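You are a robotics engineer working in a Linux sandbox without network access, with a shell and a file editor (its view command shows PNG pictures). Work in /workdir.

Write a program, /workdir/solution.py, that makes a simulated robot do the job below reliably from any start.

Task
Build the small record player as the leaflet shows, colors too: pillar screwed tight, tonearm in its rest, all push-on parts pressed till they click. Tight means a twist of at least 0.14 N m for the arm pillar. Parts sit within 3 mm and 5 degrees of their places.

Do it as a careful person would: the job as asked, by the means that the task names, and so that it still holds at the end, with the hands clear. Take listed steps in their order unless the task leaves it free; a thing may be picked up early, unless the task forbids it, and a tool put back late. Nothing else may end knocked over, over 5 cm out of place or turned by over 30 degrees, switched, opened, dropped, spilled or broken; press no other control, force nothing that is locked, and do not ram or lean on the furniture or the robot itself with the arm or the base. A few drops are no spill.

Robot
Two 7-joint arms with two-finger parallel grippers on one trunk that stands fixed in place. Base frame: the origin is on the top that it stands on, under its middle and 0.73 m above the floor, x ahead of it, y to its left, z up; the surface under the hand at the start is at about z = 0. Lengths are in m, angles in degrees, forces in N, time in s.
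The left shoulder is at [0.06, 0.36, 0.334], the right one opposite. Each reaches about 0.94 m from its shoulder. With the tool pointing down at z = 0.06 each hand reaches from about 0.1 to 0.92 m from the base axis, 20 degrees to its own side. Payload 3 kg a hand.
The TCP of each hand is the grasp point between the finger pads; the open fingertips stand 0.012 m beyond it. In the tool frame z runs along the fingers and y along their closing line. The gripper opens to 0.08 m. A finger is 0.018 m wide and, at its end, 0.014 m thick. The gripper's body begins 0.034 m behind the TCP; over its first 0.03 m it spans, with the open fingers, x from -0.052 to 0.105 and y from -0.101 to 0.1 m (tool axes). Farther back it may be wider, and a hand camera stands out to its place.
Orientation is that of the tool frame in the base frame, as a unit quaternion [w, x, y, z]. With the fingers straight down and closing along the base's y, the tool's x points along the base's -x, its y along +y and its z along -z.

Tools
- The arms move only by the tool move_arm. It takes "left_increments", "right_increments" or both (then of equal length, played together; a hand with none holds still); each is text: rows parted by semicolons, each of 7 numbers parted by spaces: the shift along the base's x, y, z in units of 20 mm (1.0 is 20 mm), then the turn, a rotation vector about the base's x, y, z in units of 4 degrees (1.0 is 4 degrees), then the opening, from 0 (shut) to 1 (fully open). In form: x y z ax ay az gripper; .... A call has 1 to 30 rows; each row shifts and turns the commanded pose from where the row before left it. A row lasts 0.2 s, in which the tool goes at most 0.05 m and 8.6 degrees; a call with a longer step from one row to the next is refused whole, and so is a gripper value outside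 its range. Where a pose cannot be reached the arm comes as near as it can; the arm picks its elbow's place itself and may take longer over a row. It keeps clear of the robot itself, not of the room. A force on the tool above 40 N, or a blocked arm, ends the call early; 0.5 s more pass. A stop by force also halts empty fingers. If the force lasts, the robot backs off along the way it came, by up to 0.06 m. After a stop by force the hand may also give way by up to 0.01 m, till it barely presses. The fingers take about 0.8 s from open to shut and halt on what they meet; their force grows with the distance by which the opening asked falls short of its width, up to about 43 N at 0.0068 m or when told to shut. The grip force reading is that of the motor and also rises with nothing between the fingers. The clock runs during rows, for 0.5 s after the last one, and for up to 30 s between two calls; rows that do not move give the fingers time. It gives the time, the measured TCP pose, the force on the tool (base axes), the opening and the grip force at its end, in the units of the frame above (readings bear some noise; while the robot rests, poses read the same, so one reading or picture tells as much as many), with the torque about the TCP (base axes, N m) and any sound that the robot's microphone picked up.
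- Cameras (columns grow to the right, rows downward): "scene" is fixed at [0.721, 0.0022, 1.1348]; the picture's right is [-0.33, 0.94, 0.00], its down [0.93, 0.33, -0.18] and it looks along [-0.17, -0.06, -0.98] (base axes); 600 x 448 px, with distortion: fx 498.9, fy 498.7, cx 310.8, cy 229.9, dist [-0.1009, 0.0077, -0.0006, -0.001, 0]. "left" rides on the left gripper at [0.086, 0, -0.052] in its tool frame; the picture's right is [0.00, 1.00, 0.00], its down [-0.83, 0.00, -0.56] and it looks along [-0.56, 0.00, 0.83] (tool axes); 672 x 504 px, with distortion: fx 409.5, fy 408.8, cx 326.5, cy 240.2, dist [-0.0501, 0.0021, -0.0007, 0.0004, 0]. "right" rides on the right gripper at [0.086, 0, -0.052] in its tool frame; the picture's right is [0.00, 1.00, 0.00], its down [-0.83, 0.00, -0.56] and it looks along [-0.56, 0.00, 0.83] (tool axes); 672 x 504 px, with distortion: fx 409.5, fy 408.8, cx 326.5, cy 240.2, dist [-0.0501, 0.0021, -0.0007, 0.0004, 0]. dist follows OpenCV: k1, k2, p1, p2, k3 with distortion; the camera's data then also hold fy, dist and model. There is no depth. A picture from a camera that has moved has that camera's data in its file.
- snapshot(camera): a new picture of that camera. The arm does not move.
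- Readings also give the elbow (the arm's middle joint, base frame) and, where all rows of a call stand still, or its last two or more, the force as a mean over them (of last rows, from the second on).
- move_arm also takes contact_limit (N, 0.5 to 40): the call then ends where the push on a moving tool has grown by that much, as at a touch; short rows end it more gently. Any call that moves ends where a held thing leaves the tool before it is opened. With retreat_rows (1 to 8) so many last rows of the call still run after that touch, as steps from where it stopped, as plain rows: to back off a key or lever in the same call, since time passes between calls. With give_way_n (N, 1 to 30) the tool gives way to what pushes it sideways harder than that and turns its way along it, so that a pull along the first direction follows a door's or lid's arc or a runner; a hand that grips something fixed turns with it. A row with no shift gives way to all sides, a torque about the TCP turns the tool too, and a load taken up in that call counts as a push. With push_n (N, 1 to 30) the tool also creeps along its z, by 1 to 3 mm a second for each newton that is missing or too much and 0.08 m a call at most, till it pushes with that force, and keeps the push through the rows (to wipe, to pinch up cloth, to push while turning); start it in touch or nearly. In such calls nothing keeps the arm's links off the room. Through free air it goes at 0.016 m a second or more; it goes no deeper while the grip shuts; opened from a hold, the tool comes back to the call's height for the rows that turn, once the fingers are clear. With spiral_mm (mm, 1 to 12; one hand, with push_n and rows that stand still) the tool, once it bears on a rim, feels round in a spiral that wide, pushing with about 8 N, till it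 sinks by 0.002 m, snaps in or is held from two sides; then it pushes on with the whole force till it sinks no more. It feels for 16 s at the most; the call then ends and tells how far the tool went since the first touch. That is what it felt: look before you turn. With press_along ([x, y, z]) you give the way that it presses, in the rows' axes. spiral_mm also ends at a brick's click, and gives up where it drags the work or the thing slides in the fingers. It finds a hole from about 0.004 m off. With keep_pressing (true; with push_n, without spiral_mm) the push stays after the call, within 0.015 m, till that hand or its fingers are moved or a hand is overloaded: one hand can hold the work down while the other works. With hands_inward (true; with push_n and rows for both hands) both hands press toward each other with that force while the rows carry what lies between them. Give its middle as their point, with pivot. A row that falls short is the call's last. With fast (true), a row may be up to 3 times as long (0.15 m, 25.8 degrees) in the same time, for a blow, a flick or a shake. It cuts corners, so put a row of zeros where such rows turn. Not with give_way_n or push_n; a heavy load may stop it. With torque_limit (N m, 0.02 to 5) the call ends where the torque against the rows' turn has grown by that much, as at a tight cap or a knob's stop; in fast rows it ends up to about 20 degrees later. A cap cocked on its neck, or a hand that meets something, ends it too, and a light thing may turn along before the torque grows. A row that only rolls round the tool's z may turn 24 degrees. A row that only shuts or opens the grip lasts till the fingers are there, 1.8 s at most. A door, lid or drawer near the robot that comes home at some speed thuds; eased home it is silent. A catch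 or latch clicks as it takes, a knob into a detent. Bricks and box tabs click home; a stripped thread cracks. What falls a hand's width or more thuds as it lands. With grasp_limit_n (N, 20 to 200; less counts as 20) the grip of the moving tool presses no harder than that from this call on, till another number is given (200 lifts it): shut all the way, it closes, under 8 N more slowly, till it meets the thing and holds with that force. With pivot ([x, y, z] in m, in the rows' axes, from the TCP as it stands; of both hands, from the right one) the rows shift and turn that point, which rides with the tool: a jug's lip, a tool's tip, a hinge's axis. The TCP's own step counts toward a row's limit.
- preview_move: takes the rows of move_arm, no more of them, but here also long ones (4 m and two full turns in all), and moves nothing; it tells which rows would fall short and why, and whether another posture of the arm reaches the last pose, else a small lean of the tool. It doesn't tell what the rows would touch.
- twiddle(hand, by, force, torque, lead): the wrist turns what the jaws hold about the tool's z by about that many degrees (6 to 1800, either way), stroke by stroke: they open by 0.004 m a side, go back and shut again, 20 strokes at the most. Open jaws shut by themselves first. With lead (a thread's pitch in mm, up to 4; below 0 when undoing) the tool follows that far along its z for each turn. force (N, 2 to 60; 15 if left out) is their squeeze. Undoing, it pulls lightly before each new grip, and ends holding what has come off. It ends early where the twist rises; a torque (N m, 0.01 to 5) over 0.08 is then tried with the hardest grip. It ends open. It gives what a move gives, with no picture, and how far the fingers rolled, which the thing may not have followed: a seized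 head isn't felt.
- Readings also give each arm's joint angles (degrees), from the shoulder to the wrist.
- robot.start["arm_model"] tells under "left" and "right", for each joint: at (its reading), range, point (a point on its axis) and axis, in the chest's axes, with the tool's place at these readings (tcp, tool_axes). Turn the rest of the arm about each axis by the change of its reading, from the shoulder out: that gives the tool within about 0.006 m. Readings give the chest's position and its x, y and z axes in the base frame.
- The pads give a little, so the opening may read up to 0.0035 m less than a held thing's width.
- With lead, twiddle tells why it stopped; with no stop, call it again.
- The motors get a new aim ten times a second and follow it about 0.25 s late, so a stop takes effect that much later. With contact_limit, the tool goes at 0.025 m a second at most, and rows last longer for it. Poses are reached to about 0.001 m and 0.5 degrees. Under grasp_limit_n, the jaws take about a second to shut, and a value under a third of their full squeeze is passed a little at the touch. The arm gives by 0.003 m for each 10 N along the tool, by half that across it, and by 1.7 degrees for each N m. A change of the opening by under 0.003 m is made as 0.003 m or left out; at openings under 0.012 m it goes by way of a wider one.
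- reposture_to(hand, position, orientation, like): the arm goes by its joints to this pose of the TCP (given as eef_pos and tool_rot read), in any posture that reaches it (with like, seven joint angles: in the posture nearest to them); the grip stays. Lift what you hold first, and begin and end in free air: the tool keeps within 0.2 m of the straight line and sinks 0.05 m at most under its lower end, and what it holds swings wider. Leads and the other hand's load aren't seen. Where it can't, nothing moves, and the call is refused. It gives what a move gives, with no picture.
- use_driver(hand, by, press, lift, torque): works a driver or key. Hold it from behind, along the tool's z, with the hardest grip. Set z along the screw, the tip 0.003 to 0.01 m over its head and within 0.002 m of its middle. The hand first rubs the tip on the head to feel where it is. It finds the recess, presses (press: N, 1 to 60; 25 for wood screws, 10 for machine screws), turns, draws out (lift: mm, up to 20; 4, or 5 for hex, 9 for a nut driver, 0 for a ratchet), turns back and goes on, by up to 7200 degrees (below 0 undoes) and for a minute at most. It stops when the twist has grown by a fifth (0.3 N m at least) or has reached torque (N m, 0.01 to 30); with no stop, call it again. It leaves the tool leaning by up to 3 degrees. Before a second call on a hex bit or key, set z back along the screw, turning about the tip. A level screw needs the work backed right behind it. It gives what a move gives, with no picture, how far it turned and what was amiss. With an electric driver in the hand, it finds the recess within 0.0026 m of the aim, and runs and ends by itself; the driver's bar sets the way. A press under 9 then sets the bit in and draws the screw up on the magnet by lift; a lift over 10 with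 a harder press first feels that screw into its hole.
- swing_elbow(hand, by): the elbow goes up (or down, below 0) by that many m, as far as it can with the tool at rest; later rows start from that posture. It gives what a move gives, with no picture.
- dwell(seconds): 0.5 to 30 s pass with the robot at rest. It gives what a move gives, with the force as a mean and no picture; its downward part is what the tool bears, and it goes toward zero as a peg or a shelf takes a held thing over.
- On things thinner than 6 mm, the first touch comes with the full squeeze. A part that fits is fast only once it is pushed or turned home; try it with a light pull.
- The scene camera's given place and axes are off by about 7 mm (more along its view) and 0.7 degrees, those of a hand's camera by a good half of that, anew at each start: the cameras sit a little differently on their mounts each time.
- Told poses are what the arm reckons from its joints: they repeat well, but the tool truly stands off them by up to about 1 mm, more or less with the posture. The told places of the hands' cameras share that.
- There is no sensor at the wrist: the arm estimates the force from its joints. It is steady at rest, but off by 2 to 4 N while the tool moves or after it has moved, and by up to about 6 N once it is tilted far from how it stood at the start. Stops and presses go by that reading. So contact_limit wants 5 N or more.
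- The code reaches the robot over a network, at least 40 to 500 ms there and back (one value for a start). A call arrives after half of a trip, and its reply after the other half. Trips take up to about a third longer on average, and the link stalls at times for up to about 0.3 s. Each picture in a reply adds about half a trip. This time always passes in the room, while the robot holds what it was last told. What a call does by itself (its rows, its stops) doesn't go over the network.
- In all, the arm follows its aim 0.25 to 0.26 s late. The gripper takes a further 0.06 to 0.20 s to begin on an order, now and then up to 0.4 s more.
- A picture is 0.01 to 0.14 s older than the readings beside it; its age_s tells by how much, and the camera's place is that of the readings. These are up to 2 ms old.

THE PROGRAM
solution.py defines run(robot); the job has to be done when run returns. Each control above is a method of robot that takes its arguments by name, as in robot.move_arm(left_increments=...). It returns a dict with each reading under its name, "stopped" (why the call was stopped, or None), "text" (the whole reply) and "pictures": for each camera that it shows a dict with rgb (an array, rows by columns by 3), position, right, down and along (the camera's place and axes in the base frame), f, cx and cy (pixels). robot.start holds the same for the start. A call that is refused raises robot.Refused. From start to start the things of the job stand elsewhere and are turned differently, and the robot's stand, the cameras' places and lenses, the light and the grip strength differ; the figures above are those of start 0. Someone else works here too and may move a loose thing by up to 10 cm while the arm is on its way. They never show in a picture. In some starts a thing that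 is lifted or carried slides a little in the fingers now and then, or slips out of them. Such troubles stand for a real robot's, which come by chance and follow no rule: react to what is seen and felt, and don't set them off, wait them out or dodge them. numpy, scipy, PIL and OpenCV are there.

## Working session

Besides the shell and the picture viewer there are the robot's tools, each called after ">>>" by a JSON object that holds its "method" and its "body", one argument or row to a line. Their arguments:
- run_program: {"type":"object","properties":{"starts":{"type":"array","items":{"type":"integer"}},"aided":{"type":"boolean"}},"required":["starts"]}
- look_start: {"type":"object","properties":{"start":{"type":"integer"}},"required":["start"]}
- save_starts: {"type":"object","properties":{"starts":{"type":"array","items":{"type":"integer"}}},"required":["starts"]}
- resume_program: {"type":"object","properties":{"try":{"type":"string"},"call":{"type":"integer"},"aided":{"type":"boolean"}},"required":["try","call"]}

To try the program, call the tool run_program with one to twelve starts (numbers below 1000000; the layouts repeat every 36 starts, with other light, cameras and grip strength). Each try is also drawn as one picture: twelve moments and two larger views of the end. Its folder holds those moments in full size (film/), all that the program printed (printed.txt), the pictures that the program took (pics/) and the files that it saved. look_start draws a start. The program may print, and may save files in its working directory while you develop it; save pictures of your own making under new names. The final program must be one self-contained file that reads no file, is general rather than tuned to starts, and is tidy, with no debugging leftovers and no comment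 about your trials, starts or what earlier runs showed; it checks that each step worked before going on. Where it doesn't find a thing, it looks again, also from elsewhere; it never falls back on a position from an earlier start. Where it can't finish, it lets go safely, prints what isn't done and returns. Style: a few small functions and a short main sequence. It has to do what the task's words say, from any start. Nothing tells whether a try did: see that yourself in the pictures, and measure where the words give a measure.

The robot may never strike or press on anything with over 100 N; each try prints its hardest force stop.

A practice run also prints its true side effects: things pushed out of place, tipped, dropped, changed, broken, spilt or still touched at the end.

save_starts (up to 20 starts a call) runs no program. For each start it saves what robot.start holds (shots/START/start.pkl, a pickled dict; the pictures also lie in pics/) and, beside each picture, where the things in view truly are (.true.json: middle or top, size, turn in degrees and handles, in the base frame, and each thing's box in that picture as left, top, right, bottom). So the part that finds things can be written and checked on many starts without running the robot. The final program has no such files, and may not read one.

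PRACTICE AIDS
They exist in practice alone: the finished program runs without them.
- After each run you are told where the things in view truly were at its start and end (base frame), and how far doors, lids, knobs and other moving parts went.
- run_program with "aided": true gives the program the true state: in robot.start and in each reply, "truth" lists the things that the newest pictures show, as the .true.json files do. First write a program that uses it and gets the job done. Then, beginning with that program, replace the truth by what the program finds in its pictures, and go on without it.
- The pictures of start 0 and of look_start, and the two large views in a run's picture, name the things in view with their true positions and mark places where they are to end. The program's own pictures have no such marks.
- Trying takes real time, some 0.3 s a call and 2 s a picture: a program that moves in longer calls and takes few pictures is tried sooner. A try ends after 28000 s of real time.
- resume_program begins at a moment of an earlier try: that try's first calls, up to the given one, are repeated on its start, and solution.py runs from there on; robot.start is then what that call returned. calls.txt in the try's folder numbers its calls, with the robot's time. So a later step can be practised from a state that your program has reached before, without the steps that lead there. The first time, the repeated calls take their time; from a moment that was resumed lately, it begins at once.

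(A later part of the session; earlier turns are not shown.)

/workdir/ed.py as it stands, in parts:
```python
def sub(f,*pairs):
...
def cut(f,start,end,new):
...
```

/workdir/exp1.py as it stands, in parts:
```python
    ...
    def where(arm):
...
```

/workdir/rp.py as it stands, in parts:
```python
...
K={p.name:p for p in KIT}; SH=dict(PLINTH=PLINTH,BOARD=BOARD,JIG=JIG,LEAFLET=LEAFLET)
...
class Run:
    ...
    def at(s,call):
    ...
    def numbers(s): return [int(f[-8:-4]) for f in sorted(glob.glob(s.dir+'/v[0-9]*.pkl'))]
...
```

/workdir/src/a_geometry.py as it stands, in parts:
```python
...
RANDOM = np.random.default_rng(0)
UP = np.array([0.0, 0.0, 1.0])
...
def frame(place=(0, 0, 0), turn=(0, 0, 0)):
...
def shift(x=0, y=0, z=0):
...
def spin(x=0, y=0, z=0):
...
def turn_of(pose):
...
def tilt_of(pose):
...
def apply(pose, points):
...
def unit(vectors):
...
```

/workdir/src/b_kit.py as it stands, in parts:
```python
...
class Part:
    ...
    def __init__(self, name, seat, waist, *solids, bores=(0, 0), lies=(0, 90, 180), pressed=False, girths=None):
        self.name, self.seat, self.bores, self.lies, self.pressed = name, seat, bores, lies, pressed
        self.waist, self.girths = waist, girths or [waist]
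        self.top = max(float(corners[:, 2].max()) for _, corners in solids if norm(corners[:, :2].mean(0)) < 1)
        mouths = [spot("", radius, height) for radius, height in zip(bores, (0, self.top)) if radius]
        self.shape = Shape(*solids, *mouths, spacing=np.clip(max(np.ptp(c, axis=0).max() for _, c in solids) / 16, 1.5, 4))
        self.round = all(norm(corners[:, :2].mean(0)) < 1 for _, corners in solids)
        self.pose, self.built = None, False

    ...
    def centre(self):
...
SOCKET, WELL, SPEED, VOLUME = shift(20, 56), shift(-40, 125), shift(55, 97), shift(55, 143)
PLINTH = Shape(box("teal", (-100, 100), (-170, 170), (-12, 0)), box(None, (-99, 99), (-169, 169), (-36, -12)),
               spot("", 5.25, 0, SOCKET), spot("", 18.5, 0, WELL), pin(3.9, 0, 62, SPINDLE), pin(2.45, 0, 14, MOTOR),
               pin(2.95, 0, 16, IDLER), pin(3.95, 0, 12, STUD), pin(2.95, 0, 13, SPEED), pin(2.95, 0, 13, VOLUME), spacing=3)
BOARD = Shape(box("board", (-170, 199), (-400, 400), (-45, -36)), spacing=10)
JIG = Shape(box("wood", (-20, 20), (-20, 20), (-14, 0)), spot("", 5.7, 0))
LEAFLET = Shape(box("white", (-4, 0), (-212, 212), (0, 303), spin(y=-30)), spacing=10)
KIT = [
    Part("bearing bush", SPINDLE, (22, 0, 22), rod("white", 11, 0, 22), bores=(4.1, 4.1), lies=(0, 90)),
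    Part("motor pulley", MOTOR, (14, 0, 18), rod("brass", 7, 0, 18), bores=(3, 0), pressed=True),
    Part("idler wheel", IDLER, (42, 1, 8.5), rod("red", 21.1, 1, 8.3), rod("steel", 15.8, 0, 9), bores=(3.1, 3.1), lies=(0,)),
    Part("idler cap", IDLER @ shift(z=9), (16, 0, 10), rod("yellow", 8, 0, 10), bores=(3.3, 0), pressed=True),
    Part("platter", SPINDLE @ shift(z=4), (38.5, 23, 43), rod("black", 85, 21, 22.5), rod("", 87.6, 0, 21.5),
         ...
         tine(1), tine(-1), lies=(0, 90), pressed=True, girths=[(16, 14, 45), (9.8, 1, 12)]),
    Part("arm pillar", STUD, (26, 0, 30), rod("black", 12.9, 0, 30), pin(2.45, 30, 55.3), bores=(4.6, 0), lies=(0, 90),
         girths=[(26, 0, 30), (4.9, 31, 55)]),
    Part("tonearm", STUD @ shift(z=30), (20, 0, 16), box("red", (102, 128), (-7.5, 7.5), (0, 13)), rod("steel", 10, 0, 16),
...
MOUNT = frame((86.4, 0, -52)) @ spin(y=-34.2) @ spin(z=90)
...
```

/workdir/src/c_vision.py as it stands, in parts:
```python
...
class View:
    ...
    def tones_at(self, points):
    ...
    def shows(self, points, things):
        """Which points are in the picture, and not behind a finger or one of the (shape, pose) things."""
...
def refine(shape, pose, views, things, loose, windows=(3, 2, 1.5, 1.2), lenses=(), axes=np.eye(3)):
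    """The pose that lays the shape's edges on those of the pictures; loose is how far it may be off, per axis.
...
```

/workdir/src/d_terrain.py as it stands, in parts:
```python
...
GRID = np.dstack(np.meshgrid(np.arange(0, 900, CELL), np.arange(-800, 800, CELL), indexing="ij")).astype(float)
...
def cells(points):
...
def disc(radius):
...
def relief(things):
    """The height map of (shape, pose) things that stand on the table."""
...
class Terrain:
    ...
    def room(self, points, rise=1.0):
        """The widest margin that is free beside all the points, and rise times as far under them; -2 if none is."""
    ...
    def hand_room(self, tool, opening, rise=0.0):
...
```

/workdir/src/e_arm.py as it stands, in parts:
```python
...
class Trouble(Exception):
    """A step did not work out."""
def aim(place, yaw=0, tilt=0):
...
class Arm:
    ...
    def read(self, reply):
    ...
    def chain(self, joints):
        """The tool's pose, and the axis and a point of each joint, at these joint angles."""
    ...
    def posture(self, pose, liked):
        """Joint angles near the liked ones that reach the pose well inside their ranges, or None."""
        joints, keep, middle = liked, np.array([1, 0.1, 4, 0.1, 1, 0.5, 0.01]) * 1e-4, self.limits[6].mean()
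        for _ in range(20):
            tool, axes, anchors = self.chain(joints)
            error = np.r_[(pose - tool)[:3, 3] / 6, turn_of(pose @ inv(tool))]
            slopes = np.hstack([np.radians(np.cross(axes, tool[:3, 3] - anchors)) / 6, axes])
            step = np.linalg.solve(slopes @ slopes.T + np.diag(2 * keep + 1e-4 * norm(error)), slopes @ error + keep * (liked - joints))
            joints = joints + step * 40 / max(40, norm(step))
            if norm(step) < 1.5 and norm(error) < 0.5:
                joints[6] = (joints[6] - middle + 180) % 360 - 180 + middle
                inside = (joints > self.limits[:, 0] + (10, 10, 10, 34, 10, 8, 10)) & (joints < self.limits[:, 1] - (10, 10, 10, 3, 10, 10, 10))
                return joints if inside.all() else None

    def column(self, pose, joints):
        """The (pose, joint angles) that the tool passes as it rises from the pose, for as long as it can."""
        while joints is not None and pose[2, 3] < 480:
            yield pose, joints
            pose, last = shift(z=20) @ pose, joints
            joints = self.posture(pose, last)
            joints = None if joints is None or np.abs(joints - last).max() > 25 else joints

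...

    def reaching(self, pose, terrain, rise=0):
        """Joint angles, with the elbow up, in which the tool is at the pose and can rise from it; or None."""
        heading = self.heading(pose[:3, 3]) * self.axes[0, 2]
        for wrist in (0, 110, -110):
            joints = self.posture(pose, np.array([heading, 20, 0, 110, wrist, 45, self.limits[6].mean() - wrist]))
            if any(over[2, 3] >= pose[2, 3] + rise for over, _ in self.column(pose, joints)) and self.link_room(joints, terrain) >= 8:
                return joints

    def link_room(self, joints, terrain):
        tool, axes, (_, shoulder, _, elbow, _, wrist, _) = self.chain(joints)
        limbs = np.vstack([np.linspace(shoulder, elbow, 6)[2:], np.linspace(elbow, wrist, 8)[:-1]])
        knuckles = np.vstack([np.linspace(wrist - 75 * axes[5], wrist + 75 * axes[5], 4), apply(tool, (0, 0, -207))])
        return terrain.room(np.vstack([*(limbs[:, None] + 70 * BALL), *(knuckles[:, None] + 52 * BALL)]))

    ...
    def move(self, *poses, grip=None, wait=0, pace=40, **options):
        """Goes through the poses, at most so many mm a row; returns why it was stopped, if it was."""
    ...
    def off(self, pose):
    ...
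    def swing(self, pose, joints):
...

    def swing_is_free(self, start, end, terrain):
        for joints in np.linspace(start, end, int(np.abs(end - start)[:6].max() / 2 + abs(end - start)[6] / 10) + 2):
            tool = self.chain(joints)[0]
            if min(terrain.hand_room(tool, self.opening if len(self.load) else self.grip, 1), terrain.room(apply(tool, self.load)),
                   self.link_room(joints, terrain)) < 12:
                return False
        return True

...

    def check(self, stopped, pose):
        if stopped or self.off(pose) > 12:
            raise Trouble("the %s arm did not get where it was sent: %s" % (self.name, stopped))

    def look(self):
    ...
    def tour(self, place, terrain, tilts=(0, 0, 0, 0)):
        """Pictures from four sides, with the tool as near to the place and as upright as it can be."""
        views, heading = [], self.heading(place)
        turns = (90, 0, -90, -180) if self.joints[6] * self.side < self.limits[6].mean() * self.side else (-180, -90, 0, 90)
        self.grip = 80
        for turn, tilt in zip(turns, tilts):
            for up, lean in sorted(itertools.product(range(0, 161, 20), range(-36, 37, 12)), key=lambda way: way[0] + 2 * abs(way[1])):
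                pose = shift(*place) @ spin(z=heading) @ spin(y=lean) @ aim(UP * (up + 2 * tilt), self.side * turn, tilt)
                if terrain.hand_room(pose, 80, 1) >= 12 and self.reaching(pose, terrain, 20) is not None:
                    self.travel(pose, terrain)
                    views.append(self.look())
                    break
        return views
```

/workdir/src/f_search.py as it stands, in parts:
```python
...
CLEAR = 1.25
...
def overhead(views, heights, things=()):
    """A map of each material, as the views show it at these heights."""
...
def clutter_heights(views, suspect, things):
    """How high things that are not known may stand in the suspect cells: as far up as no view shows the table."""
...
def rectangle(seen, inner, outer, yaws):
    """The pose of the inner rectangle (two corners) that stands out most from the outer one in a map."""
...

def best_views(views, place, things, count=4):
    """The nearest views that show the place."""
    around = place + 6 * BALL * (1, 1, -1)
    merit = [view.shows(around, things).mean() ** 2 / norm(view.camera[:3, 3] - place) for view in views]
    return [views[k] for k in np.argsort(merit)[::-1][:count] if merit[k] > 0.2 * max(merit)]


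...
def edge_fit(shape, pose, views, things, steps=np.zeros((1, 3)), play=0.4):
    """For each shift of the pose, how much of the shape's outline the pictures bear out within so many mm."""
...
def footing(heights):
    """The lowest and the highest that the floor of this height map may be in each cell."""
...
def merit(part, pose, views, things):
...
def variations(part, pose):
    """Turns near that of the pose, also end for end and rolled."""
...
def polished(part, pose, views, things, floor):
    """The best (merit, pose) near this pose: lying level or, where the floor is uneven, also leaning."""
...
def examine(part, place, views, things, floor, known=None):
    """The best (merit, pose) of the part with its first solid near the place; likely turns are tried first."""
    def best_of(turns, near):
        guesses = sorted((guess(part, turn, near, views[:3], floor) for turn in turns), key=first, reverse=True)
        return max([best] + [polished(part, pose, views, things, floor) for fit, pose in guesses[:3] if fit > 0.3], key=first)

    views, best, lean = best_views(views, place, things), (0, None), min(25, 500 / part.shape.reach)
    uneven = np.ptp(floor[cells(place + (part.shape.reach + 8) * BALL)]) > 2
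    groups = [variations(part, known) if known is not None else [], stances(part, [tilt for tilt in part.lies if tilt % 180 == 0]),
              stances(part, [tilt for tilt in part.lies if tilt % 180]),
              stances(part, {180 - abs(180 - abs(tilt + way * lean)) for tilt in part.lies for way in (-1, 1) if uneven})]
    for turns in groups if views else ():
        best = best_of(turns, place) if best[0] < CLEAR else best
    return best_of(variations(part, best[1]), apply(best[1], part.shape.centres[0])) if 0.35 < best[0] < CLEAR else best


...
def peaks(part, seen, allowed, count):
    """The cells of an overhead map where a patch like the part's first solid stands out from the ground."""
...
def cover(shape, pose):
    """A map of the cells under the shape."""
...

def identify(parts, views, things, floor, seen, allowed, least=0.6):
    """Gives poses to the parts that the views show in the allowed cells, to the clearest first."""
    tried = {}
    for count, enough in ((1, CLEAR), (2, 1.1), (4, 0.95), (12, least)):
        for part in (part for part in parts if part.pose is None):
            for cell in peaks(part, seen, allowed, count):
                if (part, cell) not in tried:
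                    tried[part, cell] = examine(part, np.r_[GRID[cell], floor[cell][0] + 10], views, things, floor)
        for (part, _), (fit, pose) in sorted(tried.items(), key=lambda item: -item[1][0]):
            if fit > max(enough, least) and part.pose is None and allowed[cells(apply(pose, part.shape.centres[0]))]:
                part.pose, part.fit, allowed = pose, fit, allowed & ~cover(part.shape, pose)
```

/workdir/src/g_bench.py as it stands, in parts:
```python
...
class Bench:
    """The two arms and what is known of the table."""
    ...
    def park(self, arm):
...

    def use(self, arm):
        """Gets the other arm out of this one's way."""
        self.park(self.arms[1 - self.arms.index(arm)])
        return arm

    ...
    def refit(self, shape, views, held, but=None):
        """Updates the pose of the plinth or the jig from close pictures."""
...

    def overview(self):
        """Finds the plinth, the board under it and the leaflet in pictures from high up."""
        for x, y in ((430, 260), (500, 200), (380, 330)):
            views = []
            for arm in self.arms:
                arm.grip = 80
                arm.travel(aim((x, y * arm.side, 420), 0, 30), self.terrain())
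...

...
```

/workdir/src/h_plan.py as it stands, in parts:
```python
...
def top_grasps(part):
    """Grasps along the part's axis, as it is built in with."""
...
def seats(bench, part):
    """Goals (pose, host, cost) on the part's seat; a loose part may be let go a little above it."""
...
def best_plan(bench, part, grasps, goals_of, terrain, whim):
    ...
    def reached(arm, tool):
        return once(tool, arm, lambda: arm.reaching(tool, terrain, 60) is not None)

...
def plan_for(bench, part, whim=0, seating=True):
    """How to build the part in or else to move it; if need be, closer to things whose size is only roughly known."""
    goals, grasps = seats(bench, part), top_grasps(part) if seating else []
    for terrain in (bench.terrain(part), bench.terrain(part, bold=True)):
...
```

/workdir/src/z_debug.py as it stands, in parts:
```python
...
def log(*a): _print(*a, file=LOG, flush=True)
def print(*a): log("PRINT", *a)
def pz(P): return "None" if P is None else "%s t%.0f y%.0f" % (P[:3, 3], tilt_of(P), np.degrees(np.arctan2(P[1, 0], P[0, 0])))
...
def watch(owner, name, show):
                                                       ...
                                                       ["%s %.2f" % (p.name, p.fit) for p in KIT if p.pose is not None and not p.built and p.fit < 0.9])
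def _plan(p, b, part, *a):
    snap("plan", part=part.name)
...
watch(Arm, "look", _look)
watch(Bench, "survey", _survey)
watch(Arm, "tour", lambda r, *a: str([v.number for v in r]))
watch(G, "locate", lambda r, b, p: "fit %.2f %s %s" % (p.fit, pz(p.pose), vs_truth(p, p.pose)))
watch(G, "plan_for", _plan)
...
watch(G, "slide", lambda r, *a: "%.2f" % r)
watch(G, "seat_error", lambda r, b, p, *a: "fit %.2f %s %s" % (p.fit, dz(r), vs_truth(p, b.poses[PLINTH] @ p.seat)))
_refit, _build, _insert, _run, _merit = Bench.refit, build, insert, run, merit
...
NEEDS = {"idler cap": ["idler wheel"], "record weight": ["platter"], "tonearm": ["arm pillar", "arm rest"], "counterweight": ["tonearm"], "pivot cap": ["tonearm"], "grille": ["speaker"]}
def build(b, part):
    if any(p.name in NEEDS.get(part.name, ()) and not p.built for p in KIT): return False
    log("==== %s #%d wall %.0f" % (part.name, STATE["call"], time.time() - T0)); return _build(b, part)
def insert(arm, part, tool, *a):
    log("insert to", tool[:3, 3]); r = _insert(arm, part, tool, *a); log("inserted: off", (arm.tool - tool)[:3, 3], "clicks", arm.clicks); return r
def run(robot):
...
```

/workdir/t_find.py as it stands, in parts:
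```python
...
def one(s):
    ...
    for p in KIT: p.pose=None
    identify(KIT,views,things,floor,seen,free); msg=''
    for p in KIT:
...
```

```bash
cd /workdir && export OMP_NUM_THREADS=1 OPENBLAS_NUM_THREADS=1 && cat > t1.py <<'EOF'
from ed import *
sub('b_kit.py','self.pose, self.built = None, False','self.pose, self.fit, self.clicked, self.built = None, 0, False, False')
cut('e_arm.py','''                inside = (joints''','''    def column(''','''                return joints if self.slack(joints) > 0 else None

    def slack(self, joints):
        """How many degrees the joints have to spare."""
        return min((joints - self.limits[:, 0] - (10, 10, 10, 34, 10, 8, 10)).min(), (self.limits[:, 1] - joints - (10, 10, 10, 3, 10, 10, 10)).min())

''')
cut('e_arm.py','    def reaching(','    def link_room(','''    def reaching(self, pose, terrain, rise=0, spare=0):
        """Joint angles, with the elbow up, in which the tool is at the pose and can rise from it; or None."""
        heading = self.heading(pose[:3, 3]) * self.axes[0, 2]
        for wrist in (0, 110, -110):
            joints = self.posture(pose, np.array([heading, 20, 0, 110, wrist, 45, self.limits[6].mean() - wrist]))
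            way = list(itertools.islice(self.column(pose, joints), int(np.ceil(rise / 20)) + 1))
            if len(way) > rise / 20 and min(self.slack(passed) for _, passed in way) > spare and self.link_room(joints, terrain) >= 8 + spare:
                return joints

''')
sub('e_arm.py','if len(way) > rise / 20 and','if len(way) >= rise / 20 + 1 and')
cut('e_arm.py','    def swing_is_free(','    def check(','''    def swing_is_free(self, start, end, terrain, margin):
        for joints in np.linspace(start, end, int(np.abs(end - start)[:6].max() / 2 + abs(end - start)[6] / 10) + 2):
            tool = self.chain(joints)[0]
            if min(terrain.hand_room(tool, self.opening if len(self.load) else self.grip, 1), terrain.room(apply(tool, self.load)),
                   self.link_room(joints, terrain)) < margin:
                return False
        return True

    def travel(self, goal, terrain, above=0):
        """Rises as far as needed, swings over by the joints and comes down to so far above the goal."""
        starts = list(self.column(self.tool, self.joints))
        ends = [end for end in self.column(goal, self.reaching(goal, terrain, above)) if end[0][2, 3] >= goal[2, 3] + above - 0.01]
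        for margin, height in itertools.product((12, 6), range(0, 480, 20)) if ends else ():
            (lift, start), (over, end) = (min(column, key=lambda pair: abs(pair[0][2, 3] - height)) for column in (starts, ends))
            if height > min(starts[0][0][2, 3], ends[0][0][2, 3]) - 20 and self.swing_is_free(start, end, terrain, margin):
                break
        else:
            raise Trouble("there is no free way for the %s arm" % self.name)
        if lift is not starts[0][0] or abs(self.grip - self.opening) > 4 and not len(self.load):
            self.check(self.move(lift, pace=20), lift)
        self.check(self.swing(over, end), over)
        if self.off(shift(z=above) @ goal) > 3:
            self.check(self.move(shift(z=above) @ goal, pace=20, wait=1), shift(z=above) @ goal)

''')
sub('e_arm.py','self.reaching(pose, terrain, 20) is not None','self.reaching(pose, terrain, 20, 2) is not None','while joints is not None and pose[2, 3] < 480:','while joints is not None and pose[2, 3] < 500:')
sub('h_plan.py','arm.reaching(tool, terrain, 60) is','arm.reaching(tool, terrain, 80, 4) is',
 '''    goals, grasps = seats(bench, part), top_grasps(part) if seating else []''','''    goals, grasps = seats(bench, part), top_grasps(part) if seating and tilt_of(part.pose) < 40 else []''')
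cut('f_search.py','def identify(',None,'''def identify(parts, views, things, floor, seen, allowed, least, earlier):
    """Gives poses to the parts that the views show in the allowed cells, to the clearest first; earlier poses compete too."""
    tried = {(part, None): found for part, found in earlier.items()}
    for count, enough in ((1, CLEAR), (2, 1.1), (4, 0.95), (12, least)):
        for part in (part for part in parts if part.pose is None):
            for cell in peaks(part, seen, allowed, count):
                if (part, cell) not in tried:
                    tried[part, cell] = examine(part, np.r_[GRID[cell], floor[cell][0] + 10], views, things, floor)
        for (part, _), (fit, pose) in sorted(tried.items(), key=lambda item: -item[1][0]):
            if fit > max(enough, least) and part.pose is None and allowed[cells(apply(pose, part.shape.centres[0]))]:
                part.pose, part.fit, allowed = pose, fit, allowed & ~cover(part.shape, pose)
''')
sub('/workdir/t_find.py','identify(KIT,views,things,floor,seen,free)','identify(KIT,views,things,floor,seen,free,.6,{})')
cut('g_bench.py','    def overview(',None,'''    def overview(self, x, y):
        """A picture of each hand from high up."""
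        for arm in self.arms:
            arm.grip = 80
            arm.travel(aim((x, y * arm.side, 420), 0, 30), self.terrain())
        return [arm.look() for arm in self.arms]

    def tours(self, centre):
        """Pictures of the middle and both ends of the board from all sides."""
        views, terrain = [], self.terrain()
        for arm in self.arms[::-1]:
            views += self.use(arm).tour(centre, terrain, (0, 22, 0, 22)) + arm.tour(centre + (0, 330 * arm.side, 10), terrain)
        return views

    def fitted_plinth(self, pose, views, lenses=()):
        """The best (fit, pose) of the plinth near a rough pose."""
        built = [(part.shape, pose @ part.seat) for part in KIT if part.built]
        for windows in ((12, 8, 5, 3, 2), (3, 2, 1.5, 1), (1.5, 1)):
            pose = refine(PLINTH, pose, views, built, (10, 10, 0.3, 0.01, 0.01, 2), windows, lenses)
        return edge_fit(PLINTH, pose, views, built)[0], pose

    def balance(self, views):
        """Learns each camera's colour cast from the board."""
        points = apply(self.poses[PLINTH], BOARD.skin[BOARD.skin[:, 1, 2] > 0.9, 0])
        for arm in self.arms:
            tones = np.vstack([view.tones_at(points[view.shows(points, self.things()[:1])]) for view in views if view.lens is arm.lens])
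            arm.lens.cast = np.r_[np.median(tones[:, :2], 0) - (0.16, -0.18), np.percentile(tones[:, 2], 70)]

    def first_survey(self):
        """Finds the plinth, the board and the jig that go with it, the leaflet and the parts, and gets to know the cameras."""
        for x, y in ((430, 260), (500, 200), (380, 330)):
            views = self.overview(x, y)
            clear, plinth = rough_plinth(views)
            if clear > 0.25:
                break
        else:
            raise Trouble("the plinth is not to be seen")
        self.place(PLINTH, plinth)
        self.balance(views)
        _, self.poses[LEAFLET] = rectangle(overhead(views, 0)["white"], ((-40, -210), (0, 210)), ((-40, -240), (25, 240)), range(-24, 25, 2))
        views += self.tours(np.r_[plinth[:2, 3], 220])
        _, plinth = self.fitted_plinth(plinth, views, [arm.lens for arm in self.arms])
        self.poses.update({PLINTH: plinth, BOARD: plinth, JIG: plinth @ shift(-119, 319, -22)})
        self.balance(views)
        self.take_stock(views)

    def survey(self):
        """Looks the whole table over again, from somewhere else than before."""
        views = self.overview(430, 260) + self.tours(np.r_[self.poses[BOARD][:2, 3] + RANDOM.uniform(-45, 45, 2), 220])
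        poses = self.poses[PLINTH], rough_plinth(views, cover(BOARD, self.poses[BOARD]))[1]
        self.place(PLINTH, max((self.fitted_plinth(pose, views) for pose in poses), key=first)[1])
        self.take_stock(views)

    def take_stock(self, views):
        """Finds the loose parts that are not clearly where they were, and what else stands about."""
        earlier = {part: (merit(part, part.pose, best_views(views, part.centre, ()), self.things(part)), part.pose)
                   for part in KIT if part.pose is not None and not part.built}
        for part, (fit, pose) in earlier.items():
            part.pose = pose if fit > 1 else None
        self.search(KIT, views, 0.6, earlier)
        unknown = (cv2.dilate(relief(self.things()), disc(3)) == 0) & ~self.beyond()
        self.clutter = cv2.dilate(clutter_heights(views, unknown, list(self.poses.items())), disc(4))

    def beyond(self):
        """The cells past the front edge of the board, which is also that of the table."""
        return GRID[..., 0] > self.poses[BOARD][0, 3] + 203

    def floor(self, but=None):
        heights = relief([thing for thing in self.things(but) if thing[0] is not LEAFLET])
        for hole, radius in ((self.poses[JIG], 4), (self.poses[PLINTH] @ SOCKET, 4), (self.poses[PLINTH] @ WELL, 17)):
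            heights[(norm(GRID - hole[:2, 3], axis=-1) < radius) & (heights < hole[2, 3] + 1)] -= 13
        return footing(heights)

    def search(self, parts, views, least, earlier):
        """Looks for these parts all over the pictures."""
        things, floor = self.things(), self.floor()
        seen = overhead(views, floor[..., 1] + 14, things)
        taken = relief([(part.shape, part.pose) for part in KIT if part.pose is not None]) > 0
        seen["board"] = np.maximum(seen["board"], (self.beyond() | taken) * (1 - seen["wood"]))
        near = (np.abs(GRID - self.poses[BOARD][:2, 3] + (35, 0)) < (275, 640)).all(-1)
        allowed = near & (cv2.dilate(relief([(LEAFLET, self.poses[LEAFLET])]), disc(4)) == 0)
        identify(parts, views, things, floor, seen, allowed, least, earlier)
''')
sub('f_search.py','def best_views(','''def rough_plinth(views, where=1):
    """How clearly the plinth stands out by its colour, and about where."""
    seen = overhead(views, 45)
    clear, pose = rectangle((seen["teal"] + seen["mat"]) * where, ((-100, -170), (100, 170)), ((-135, -205), (135, 205)), range(-45, 46, 3))
    return clear, shift(z=45.1) @ pose


def best_views(''')
sub('f_search.py','''    groups = [variations(part, known) if known is not None else [], stances''','''    if views and known is not None:
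        best = polished(part, known, views, things, floor)
    groups = [variations(part, known) if known is not None else [], stances''')
EOF
python t1.py; cat > src/i_skills.py <<'EOF'


# ---------------------------------------------------------------- handling a part

def look_around(bench, part, arm):
    """Close pictures of the part from all sides, with the other arm's help if this one does not get there."""
    place, views = np.r_[apply(part.pose, part.shape.middle)[:2], apply(part.pose, part.shape.corners)[:, 2].max() + 45], []
    for arm in (arm, bench.other(arm)):
        views += bench.use(arm).tour(place, bench.terrain()) if len(views) < 3 else []
    return views


def locate(bench, part, setbacks):
    """Takes the part's pose from close pictures, and searches them all over if it is not where it was."""
    views = look_around(bench, part, bench.arms[int(part.centre[1] < 0)])
    part.fit, part.pose = examine(part, part.centre, views, bench.things(part), bench.floor(part), part.pose)
    if part.fit < max(0.68, (0.72 if "black" in part.shape.colours else 0.9) - 0.03 * setbacks):
        part.pose = None
        bench.search([part], views, 0.95, {})
        raise Trouble("the %s is not where it was" % part.name)


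def seen_in_hand(part, held, view):
    """The part's pose in the tool's frame, as the hand's camera shows it."""
    pose = refine(part.shape, view.tool @ held, [view], (), (3, 0.1, 3, 0.1, 8, 2), (12, 8, 5, 3, 2, 1.5), axes=view.tool[:3, :3])
    pose = inv(view.tool) @ pose
    return pose @ spin(z=-turn_of(inv(held) @ pose)[2] * part.round)


def slide(part, seen, view):
    """By how many mm the part has moved across the line of sight since it was seen so in the hand."""
    before, now = (apply(pose, part.shape.corners) - MOUNT[:3, 3] for pose in (seen, seen_in_hand(part, seen, view)))
    return (norm(unit(now) - unit(before), axis=1) * norm(before, axis=1)).mean()


def pick(bench, part, plan):
    """Grips the part, and returns its pose in the tool's frame."""
    arm, tool = bench.use(plan.arm), part.pose @ plan.grasp.tool
    before = tool @ shift(z=-min(20, 60 * abs(tool[2, 1])))
    arm.grip = plan.opening
    arm.travel(before, bench.terrain(), 35)
    view, things = arm.look(), bench.things(part)
    if view.shows(apply(part.pose, part.shape.corners), things).mean() > 0.5 and merit(part, part.pose, [view], things) < 0.3:
        raise Trouble("the %s has moved" % part.name)
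    arm.move(shift(z=8) @ before, before, tool, wait=1, pace=4, contact_limit=9)
    if arm.off(tool) > 4:
        raise Trouble("the hand met something on its way to the %s" % part.name)
    arm.move(grip=0, wait=1)
    if abs(arm.opening + 1 - plan.grasp.width) > 3:
        raise Trouble("the fingers did not get the %s" % part.name)
    miss = inv(arm.tool) @ tool
    return shift(y=-miss[1, 3]) @ miss @ inv(plan.grasp.tool)


def hover(bench, arm, tool):
    """Carries what the hand holds to a little above the goal and all that is under it."""
    terrain, load = bench.terrain(), apply(tool, arm.load)
    arm.travel(tool, terrain, max(0, (terrain.levels[cells(load)][:, 2] - load[:, 2]).max()) + 12)


def gap(arm, tool):
    return arm.tool[2, 3] - tool[2, 3]


def lower(arm, tool, feel=np.inf):
    """Comes straight down on the goal until it is there or touches; feels for the way in if it touches so far too early."""
    arm.move(shift(z=gap(arm, tool)) @ tool, wait=1)
    arm.move(tool, pace=2.5, wait=1, contact_limit=7)
    if gap(arm, tool) > feel:
        arm.move(wait=10, push_n=10, spiral_mm=4, press_along=[0, 0, -1])


def press(arm, tool, needs_click):
    """Presses harder and harder, until the tool is down or the part has clicked."""
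    for force in (16, 26, 35):
        if not arm.clicks and (needs_click or gap(arm, tool) > 2):
            arm.move(shift(z=-gap(arm, tool) - force / 3 - 2) @ arm.tool, pace=0.8, contact_limit=force)


def screw_tight(arm):
    for _ in range(4):
        arm.read(arm.robot.twiddle(hand=arm.name, by=1800, force=15, torque=0.22, lead=2.5))
        if "rose to the torque" in arm.reply["text"]:
            return True
    return False


def insert(arm, part, tool):
    """Feels the held part into its seat, and presses or screws it home."""
    arm.clicks, screwed = 0, part.name == "arm pillar"
    lower(arm, tool, 11 if screwed else 3.5)
    if not screwed and gap(arm, tool) < 8:
        press(arm, tool, part.pressed)
    if gap(arm, tool) > (11.5 if screwed else 4) and not arm.clicks:
        raise Trouble("the %s did not go onto its seat" % part.name)
    part.clicked = screw_tight(arm) if screwed else arm.clicks > 0


def release(arm, opening):
    arm.move(grip=opening, wait=1)
    arm.load = arm.load[:0]
    arm.move(shift(z=35) @ arm.tool, pace=10)


def deliver(bench, part, plan, held):
    """Takes the held part to the goal of the plan; returns its pose there."""
    arm, goal = plan.arm, plan.goal
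    seen = seen_in_hand(part, held, arm.look())
    hover(bench, arm, goal @ inv(held))
    view = arm.look()
    if arm.opening < plan.grasp.width - 6 or slide(part, seen, view) > (2.5 if plan.host else 6):
        raise Trouble("the %s slid in the fingers" % part.name)
    if plan.host:
        place = inv(bench.poses[plan.host]) @ goal
        bench.refit(plan.host, [view], [(part.shape, view.tool @ held)])
        goal = bench.poses[plan.host] @ place
    if plan.host is PLINTH:
        insert(arm, part, goal @ inv(held))
    else:
        lower(arm, goal @ inv(held), 5 if plan.host else np.inf)
    return goal


def carry(bench, part, plan):
    """Moves the part as planned; puts it back if that goes wrong while it is still in the hand."""
    arm, held, pose = plan.arm, pick(bench, part, plan), part.pose
    arm.load, part.pose, part.clicked = apply(held, part.shape.corners), None, False
    try:
        part.pose = deliver(bench, part, plan, held)
    except Trouble:
        arm.move(wait=3)
        if arm.opening > max(2, plan.grasp.width - 8):
            hover(bench, arm, pose @ inv(held))
            lower(arm, pose @ inv(held))
            release(arm, plan.grasp.width + 7)
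            part.pose = pose
        raise
    release(arm, plan.grasp.width + 7)


def seat_error(bench, part, arm):
    """The part's pose from its seat, as close pictures show it."""
    views = look_around(bench, part, arm)
    bench.refit(PLINTH, views, [(part.shape, part.pose)], part)
    things, seat = bench.things(part), bench.poses[PLINTH] @ part.seat
    poses = [refine(part.shape, shift(z=rise) @ seat, views, things, (0.5, 0.5, 2, 1, 1, 3)) for rise in range(0, 16, 3)]
    part.fit, part.pose = max(((merit(part, pose, views, things), pose) for pose in poses), key=first)
    if part.fit < 0.55:
        raise Trouble("the %s is not on its seat" % part.name)
    return inv(seat) @ part.pose


def urge(bench, part, plan):
    """Screws the pillar on further, or presses on the top of any other part with the fingertips."""
    arm, seat, screwed = plan.arm, bench.poses[PLINTH] @ part.seat, part.name == "arm pillar"
    height = plan.grasp.tool[2, 3] if screwed else max(part.top, part.waist[2]) + 12
    tool = shift(*part.pose[:3, 3] + UP * height) @ frame(turn=turn_of(plan.goal @ plan.grasp.tool))
    arm.grip, arm.clicks = plan.grasp.width + 9 if screwed else 9 if part.name == "arm rest" else 2.5 * part.bores[1], 0
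    bench.use(arm).travel(tool, bench.terrain(), 20)
    lower(arm, tool)
    if screwed:
        part.clicked = screw_tight(arm)
    else:
        press(arm, shift(z=seat[2, 3] - part.pose[2, 3]) @ tool, part.pressed)
        part.clicked |= arm.clicks > 0
    arm.move(shift(z=35) @ arm.tool, pace=10)


def settle(bench, part, plan):
    """Makes sure that the part is home."""
    for urged in range(3):
        error = seat_error(bench, part, plan.arm)
        home = norm(error[:3, 3]) < 2.3 and norm(turn_of(error)[:2 if part.round else 3]) < 4
        if home and (part.clicked or urged == 2 or not part.pressed):
            part.built, part.pose = True, bench.poses[PLINTH] @ part.seat
            return
        if urged < 2:
            urge(bench, part, plan)
    raise Trouble("the %s does not go home" % part.name)


def make_room(bench, part):
    """Moves a loose part that lies next to this one."""
    others = [other for other in KIT if other is not part and other.pose is not None and not other.built]
    for distance, other in sorted(((norm(other.centre - part.centre) - other.shape.reach, other) for other in others), key=first):
        if distance < 90 and plan_for(bench, other, seating=False):
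            locate(bench, other, 0)
            plan = plan_for(bench, other, 1, seating=False)
            return carry(bench, other, plan) if plan else None
    raise Trouble("there is no way to take the %s" % part.name)


def advance(bench, part, setbacks):
    """Takes the next step towards building the part in."""
    locate(bench, part, setbacks)
    plan = plan_for(bench, part, min(setbacks, 2.5))
    if plan is None:
        return make_room(bench, part)
    if not (part.clicked and plan.host is PLINTH and norm((part.pose - plan.goal)[:3, 3]) < 3):
        carry(bench, part, plan)
    if plan.host is PLINTH:
        settle(bench, part, plan)


def let_go(bench):
    """Sets down what a hand still holds, and lifts the hands off the table."""
    for arm in bench.arms:
        if len(arm.load) and arm.opening > 2:
            lower(arm, shift(z=-apply(arm.tool, arm.load)[:, 2].min()) @ arm.tool)
        if arm.grip == 0 or arm.tool[2, 3] < 100:
            release(arm, max(arm.grip, min(arm.opening + 7, 80)))


def build(bench, part):
    """Builds one part in, with a new look over the table when it is lost or things keep going wrong."""
    setbacks, unchecked = 0, 0
    for _ in range(16):
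        try:
            if part.pose is None or unchecked > 2:
                unchecked = 0
                bench.survey()
            if part.pose is None:
                raise Trouble("the %s is not to be seen" % part.name)
            advance(bench, part, setbacks)
        except Trouble as trouble:
            print("Trying again:", trouble)
            setbacks, unchecked = setbacks + 1, unchecked + 1
            let_go(bench)
        if part.built:
            return
    raise Trouble("the %s could not be built in" % part.name)


def run(robot):
    bench = Bench(robot)
    try:
        bench.first_survey()
        for part in KIT:
            build(bench, part)
        for arm in bench.arms:
            bench.park(arm)
    except (Trouble, robot.Refused) as trouble:
        let_go(bench)
        print("Stopped:", trouble)
        print("Not done:", ", ".join(part.name for part in KIT if not part.built) or "moving the hands aside")
EOF
cat > t1.py <<'EOF'
from ed import *
sub('g_bench.py','''    def use(self, arm):
        """Gets the other arm out of this one's way."""
        self.park(self.arms[1 - self.arms.index(arm)])
''','''    def other(self, arm):
        return self.arms[1 - self.arms.index(arm)]

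    def use(self, arm):
        """Gets the other arm out of this one's way."""
        self.park(self.other(arm))
''')
sub('b_kit.py','''bores=(4.6, 0), lies=(0, 90),
         girths''','''bores=(4.6, 0), lies=(0, 90),
         pressed=True, girths''')
sub('z_debug.py','watch(Bench, "survey", _survey)','watch(Bench, "survey", _survey)\nwatch(Bench, "first_survey", _survey)\nwatch(Bench, "fitted_plinth", lambda r, *a: "%.2f %s" % (r[0], pz(r[1])))',
 'lambda r, b, p: "fit %.2f %s %s"','lambda r, b, p, *a: "fit %.2f %s %s"','def _plan(p, b, part, *a):','def _plan(p, b, part, *a, **k):',
 '''    if any(p.name in NEEDS.get(part.name, ()) and not p.built for p in KIT): return False
    log("==== %s #%d wall %.0f" % (part.name, STATE["call"], time.time() - T0)); return _build(b, part)''',
 '''    if any(p.name in NEEDS.get(part.name, ()) and not p.built for p in KIT): return False
    log("==== %s #%d wall %.0f" % (part.name, STATE["call"], time.time() - T0))
    try: return _build(b, part)
    except Trouble as t: log("FAILED", t)''', '"clicks", arm.clicks)','"clicks", arm.clicks, part.clicked)')
EOF
python t1.py; ./mk; cat > t2.py <<'EOF'
from rp import *
R=Run('014_start81'); b=R.at(689); V=R.views(*[n for n in R.numbers() if 689<n<=727]); print(len(V))
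for p in KIT[:-1]: p.built=True; p.pose=b.poses[PLINTH]@p.seat
t=time.time(); c,P=rough_plinth(V,cover(BOARD,b.poses[BOARD])); print(c,pz(P),time.time()-t)
for Q in (P,b.poses[PLINTH],shift(15,10)@b.poses[PLINTH],shift(60,10)@b.poses[PLINTH]):
    f,Q=b.fitted_plinth(Q,V); print('%.2f'%f,pz(Q),time.time()-t)
b.take_stock(V); print(K['grille'].fit,pz(K['grille'].pose),time.time()-t)
arm=b.arms[0]; arm.travel=lambda pose,ter:print(pz(pose)); arm.look=lambda:0
print(len(arm.tour(np.r_[K['grille'].centre[:2],72],b.terrain())),time.time()-t)
pl=plan_for(b,K['grille']); print(pl.arm.name,pl.host is PLINTH,pz(K['grille'].pose@pl.grasp.tool),time.time()-t)
EOF
python t2.py
```

```text
1412 solution.py
18
0.4319057 [516.    0.   45.1] t0 y0 2.2618532180786133
0.93 [515.72  -0.32  44.93] t0 y0 3.366438865661621
0.93 [515.75  -0.26  44.92] t0 y0 4.385211229324341
0.74 [515.77  -0.2   44.86] t0 y0 5.448411703109741
0.26 [587.84   0.24  43.92] t0 y0 6.617451906204224
0 [330.18 291.13   5.44] t12 y-180 16.85782766342163
[328.33 291.14  72.  ] t156 y-14
[336.38 289.07 111.13] t168 y76
[328.33 291.14  72.  ] t156 y166
[336.38 289.07 111.13] t168 y-104
4 17.064467668533325
left False [324.71 288.5   23.94] t164 y57 27.65434432029724
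```

```bash
cd /workdir && ls && wc -l src/*.py solution.py
```

```text
cal1.py
dev.py
ed.py
exp1.py
exp2.py
exphead.py
explib.py
lg
m1.py
meas.py
mk
pics
rp.py
runs
shots
solution.py
src
src_ctx5
start0
sv.py
t1.py
t2.py
t_cal.py
t_clut.py
t_col.py
t_cream.py
t_find.py
t_find2.py
t_ik.py
t_ik2.py
t_leaf.py
t_p2.py
t_peak.py
t_plan.py
t_prof.py
t_rest.py
t_show.py
t_sprof.py
tmp
tools.py
   123 src/a_geometry.py
    75 src/b_kit.py
   179 src/c_vision.py
    46 src/d_terrain.py
   166 src/e_arm.py
   213 src/f_search.py
   126 src/g_bench.py
   147 src/h_plan.py
   245 src/i_skills.py
    92 src/z_debug.py
  1412 solution.py
  2824 total
```

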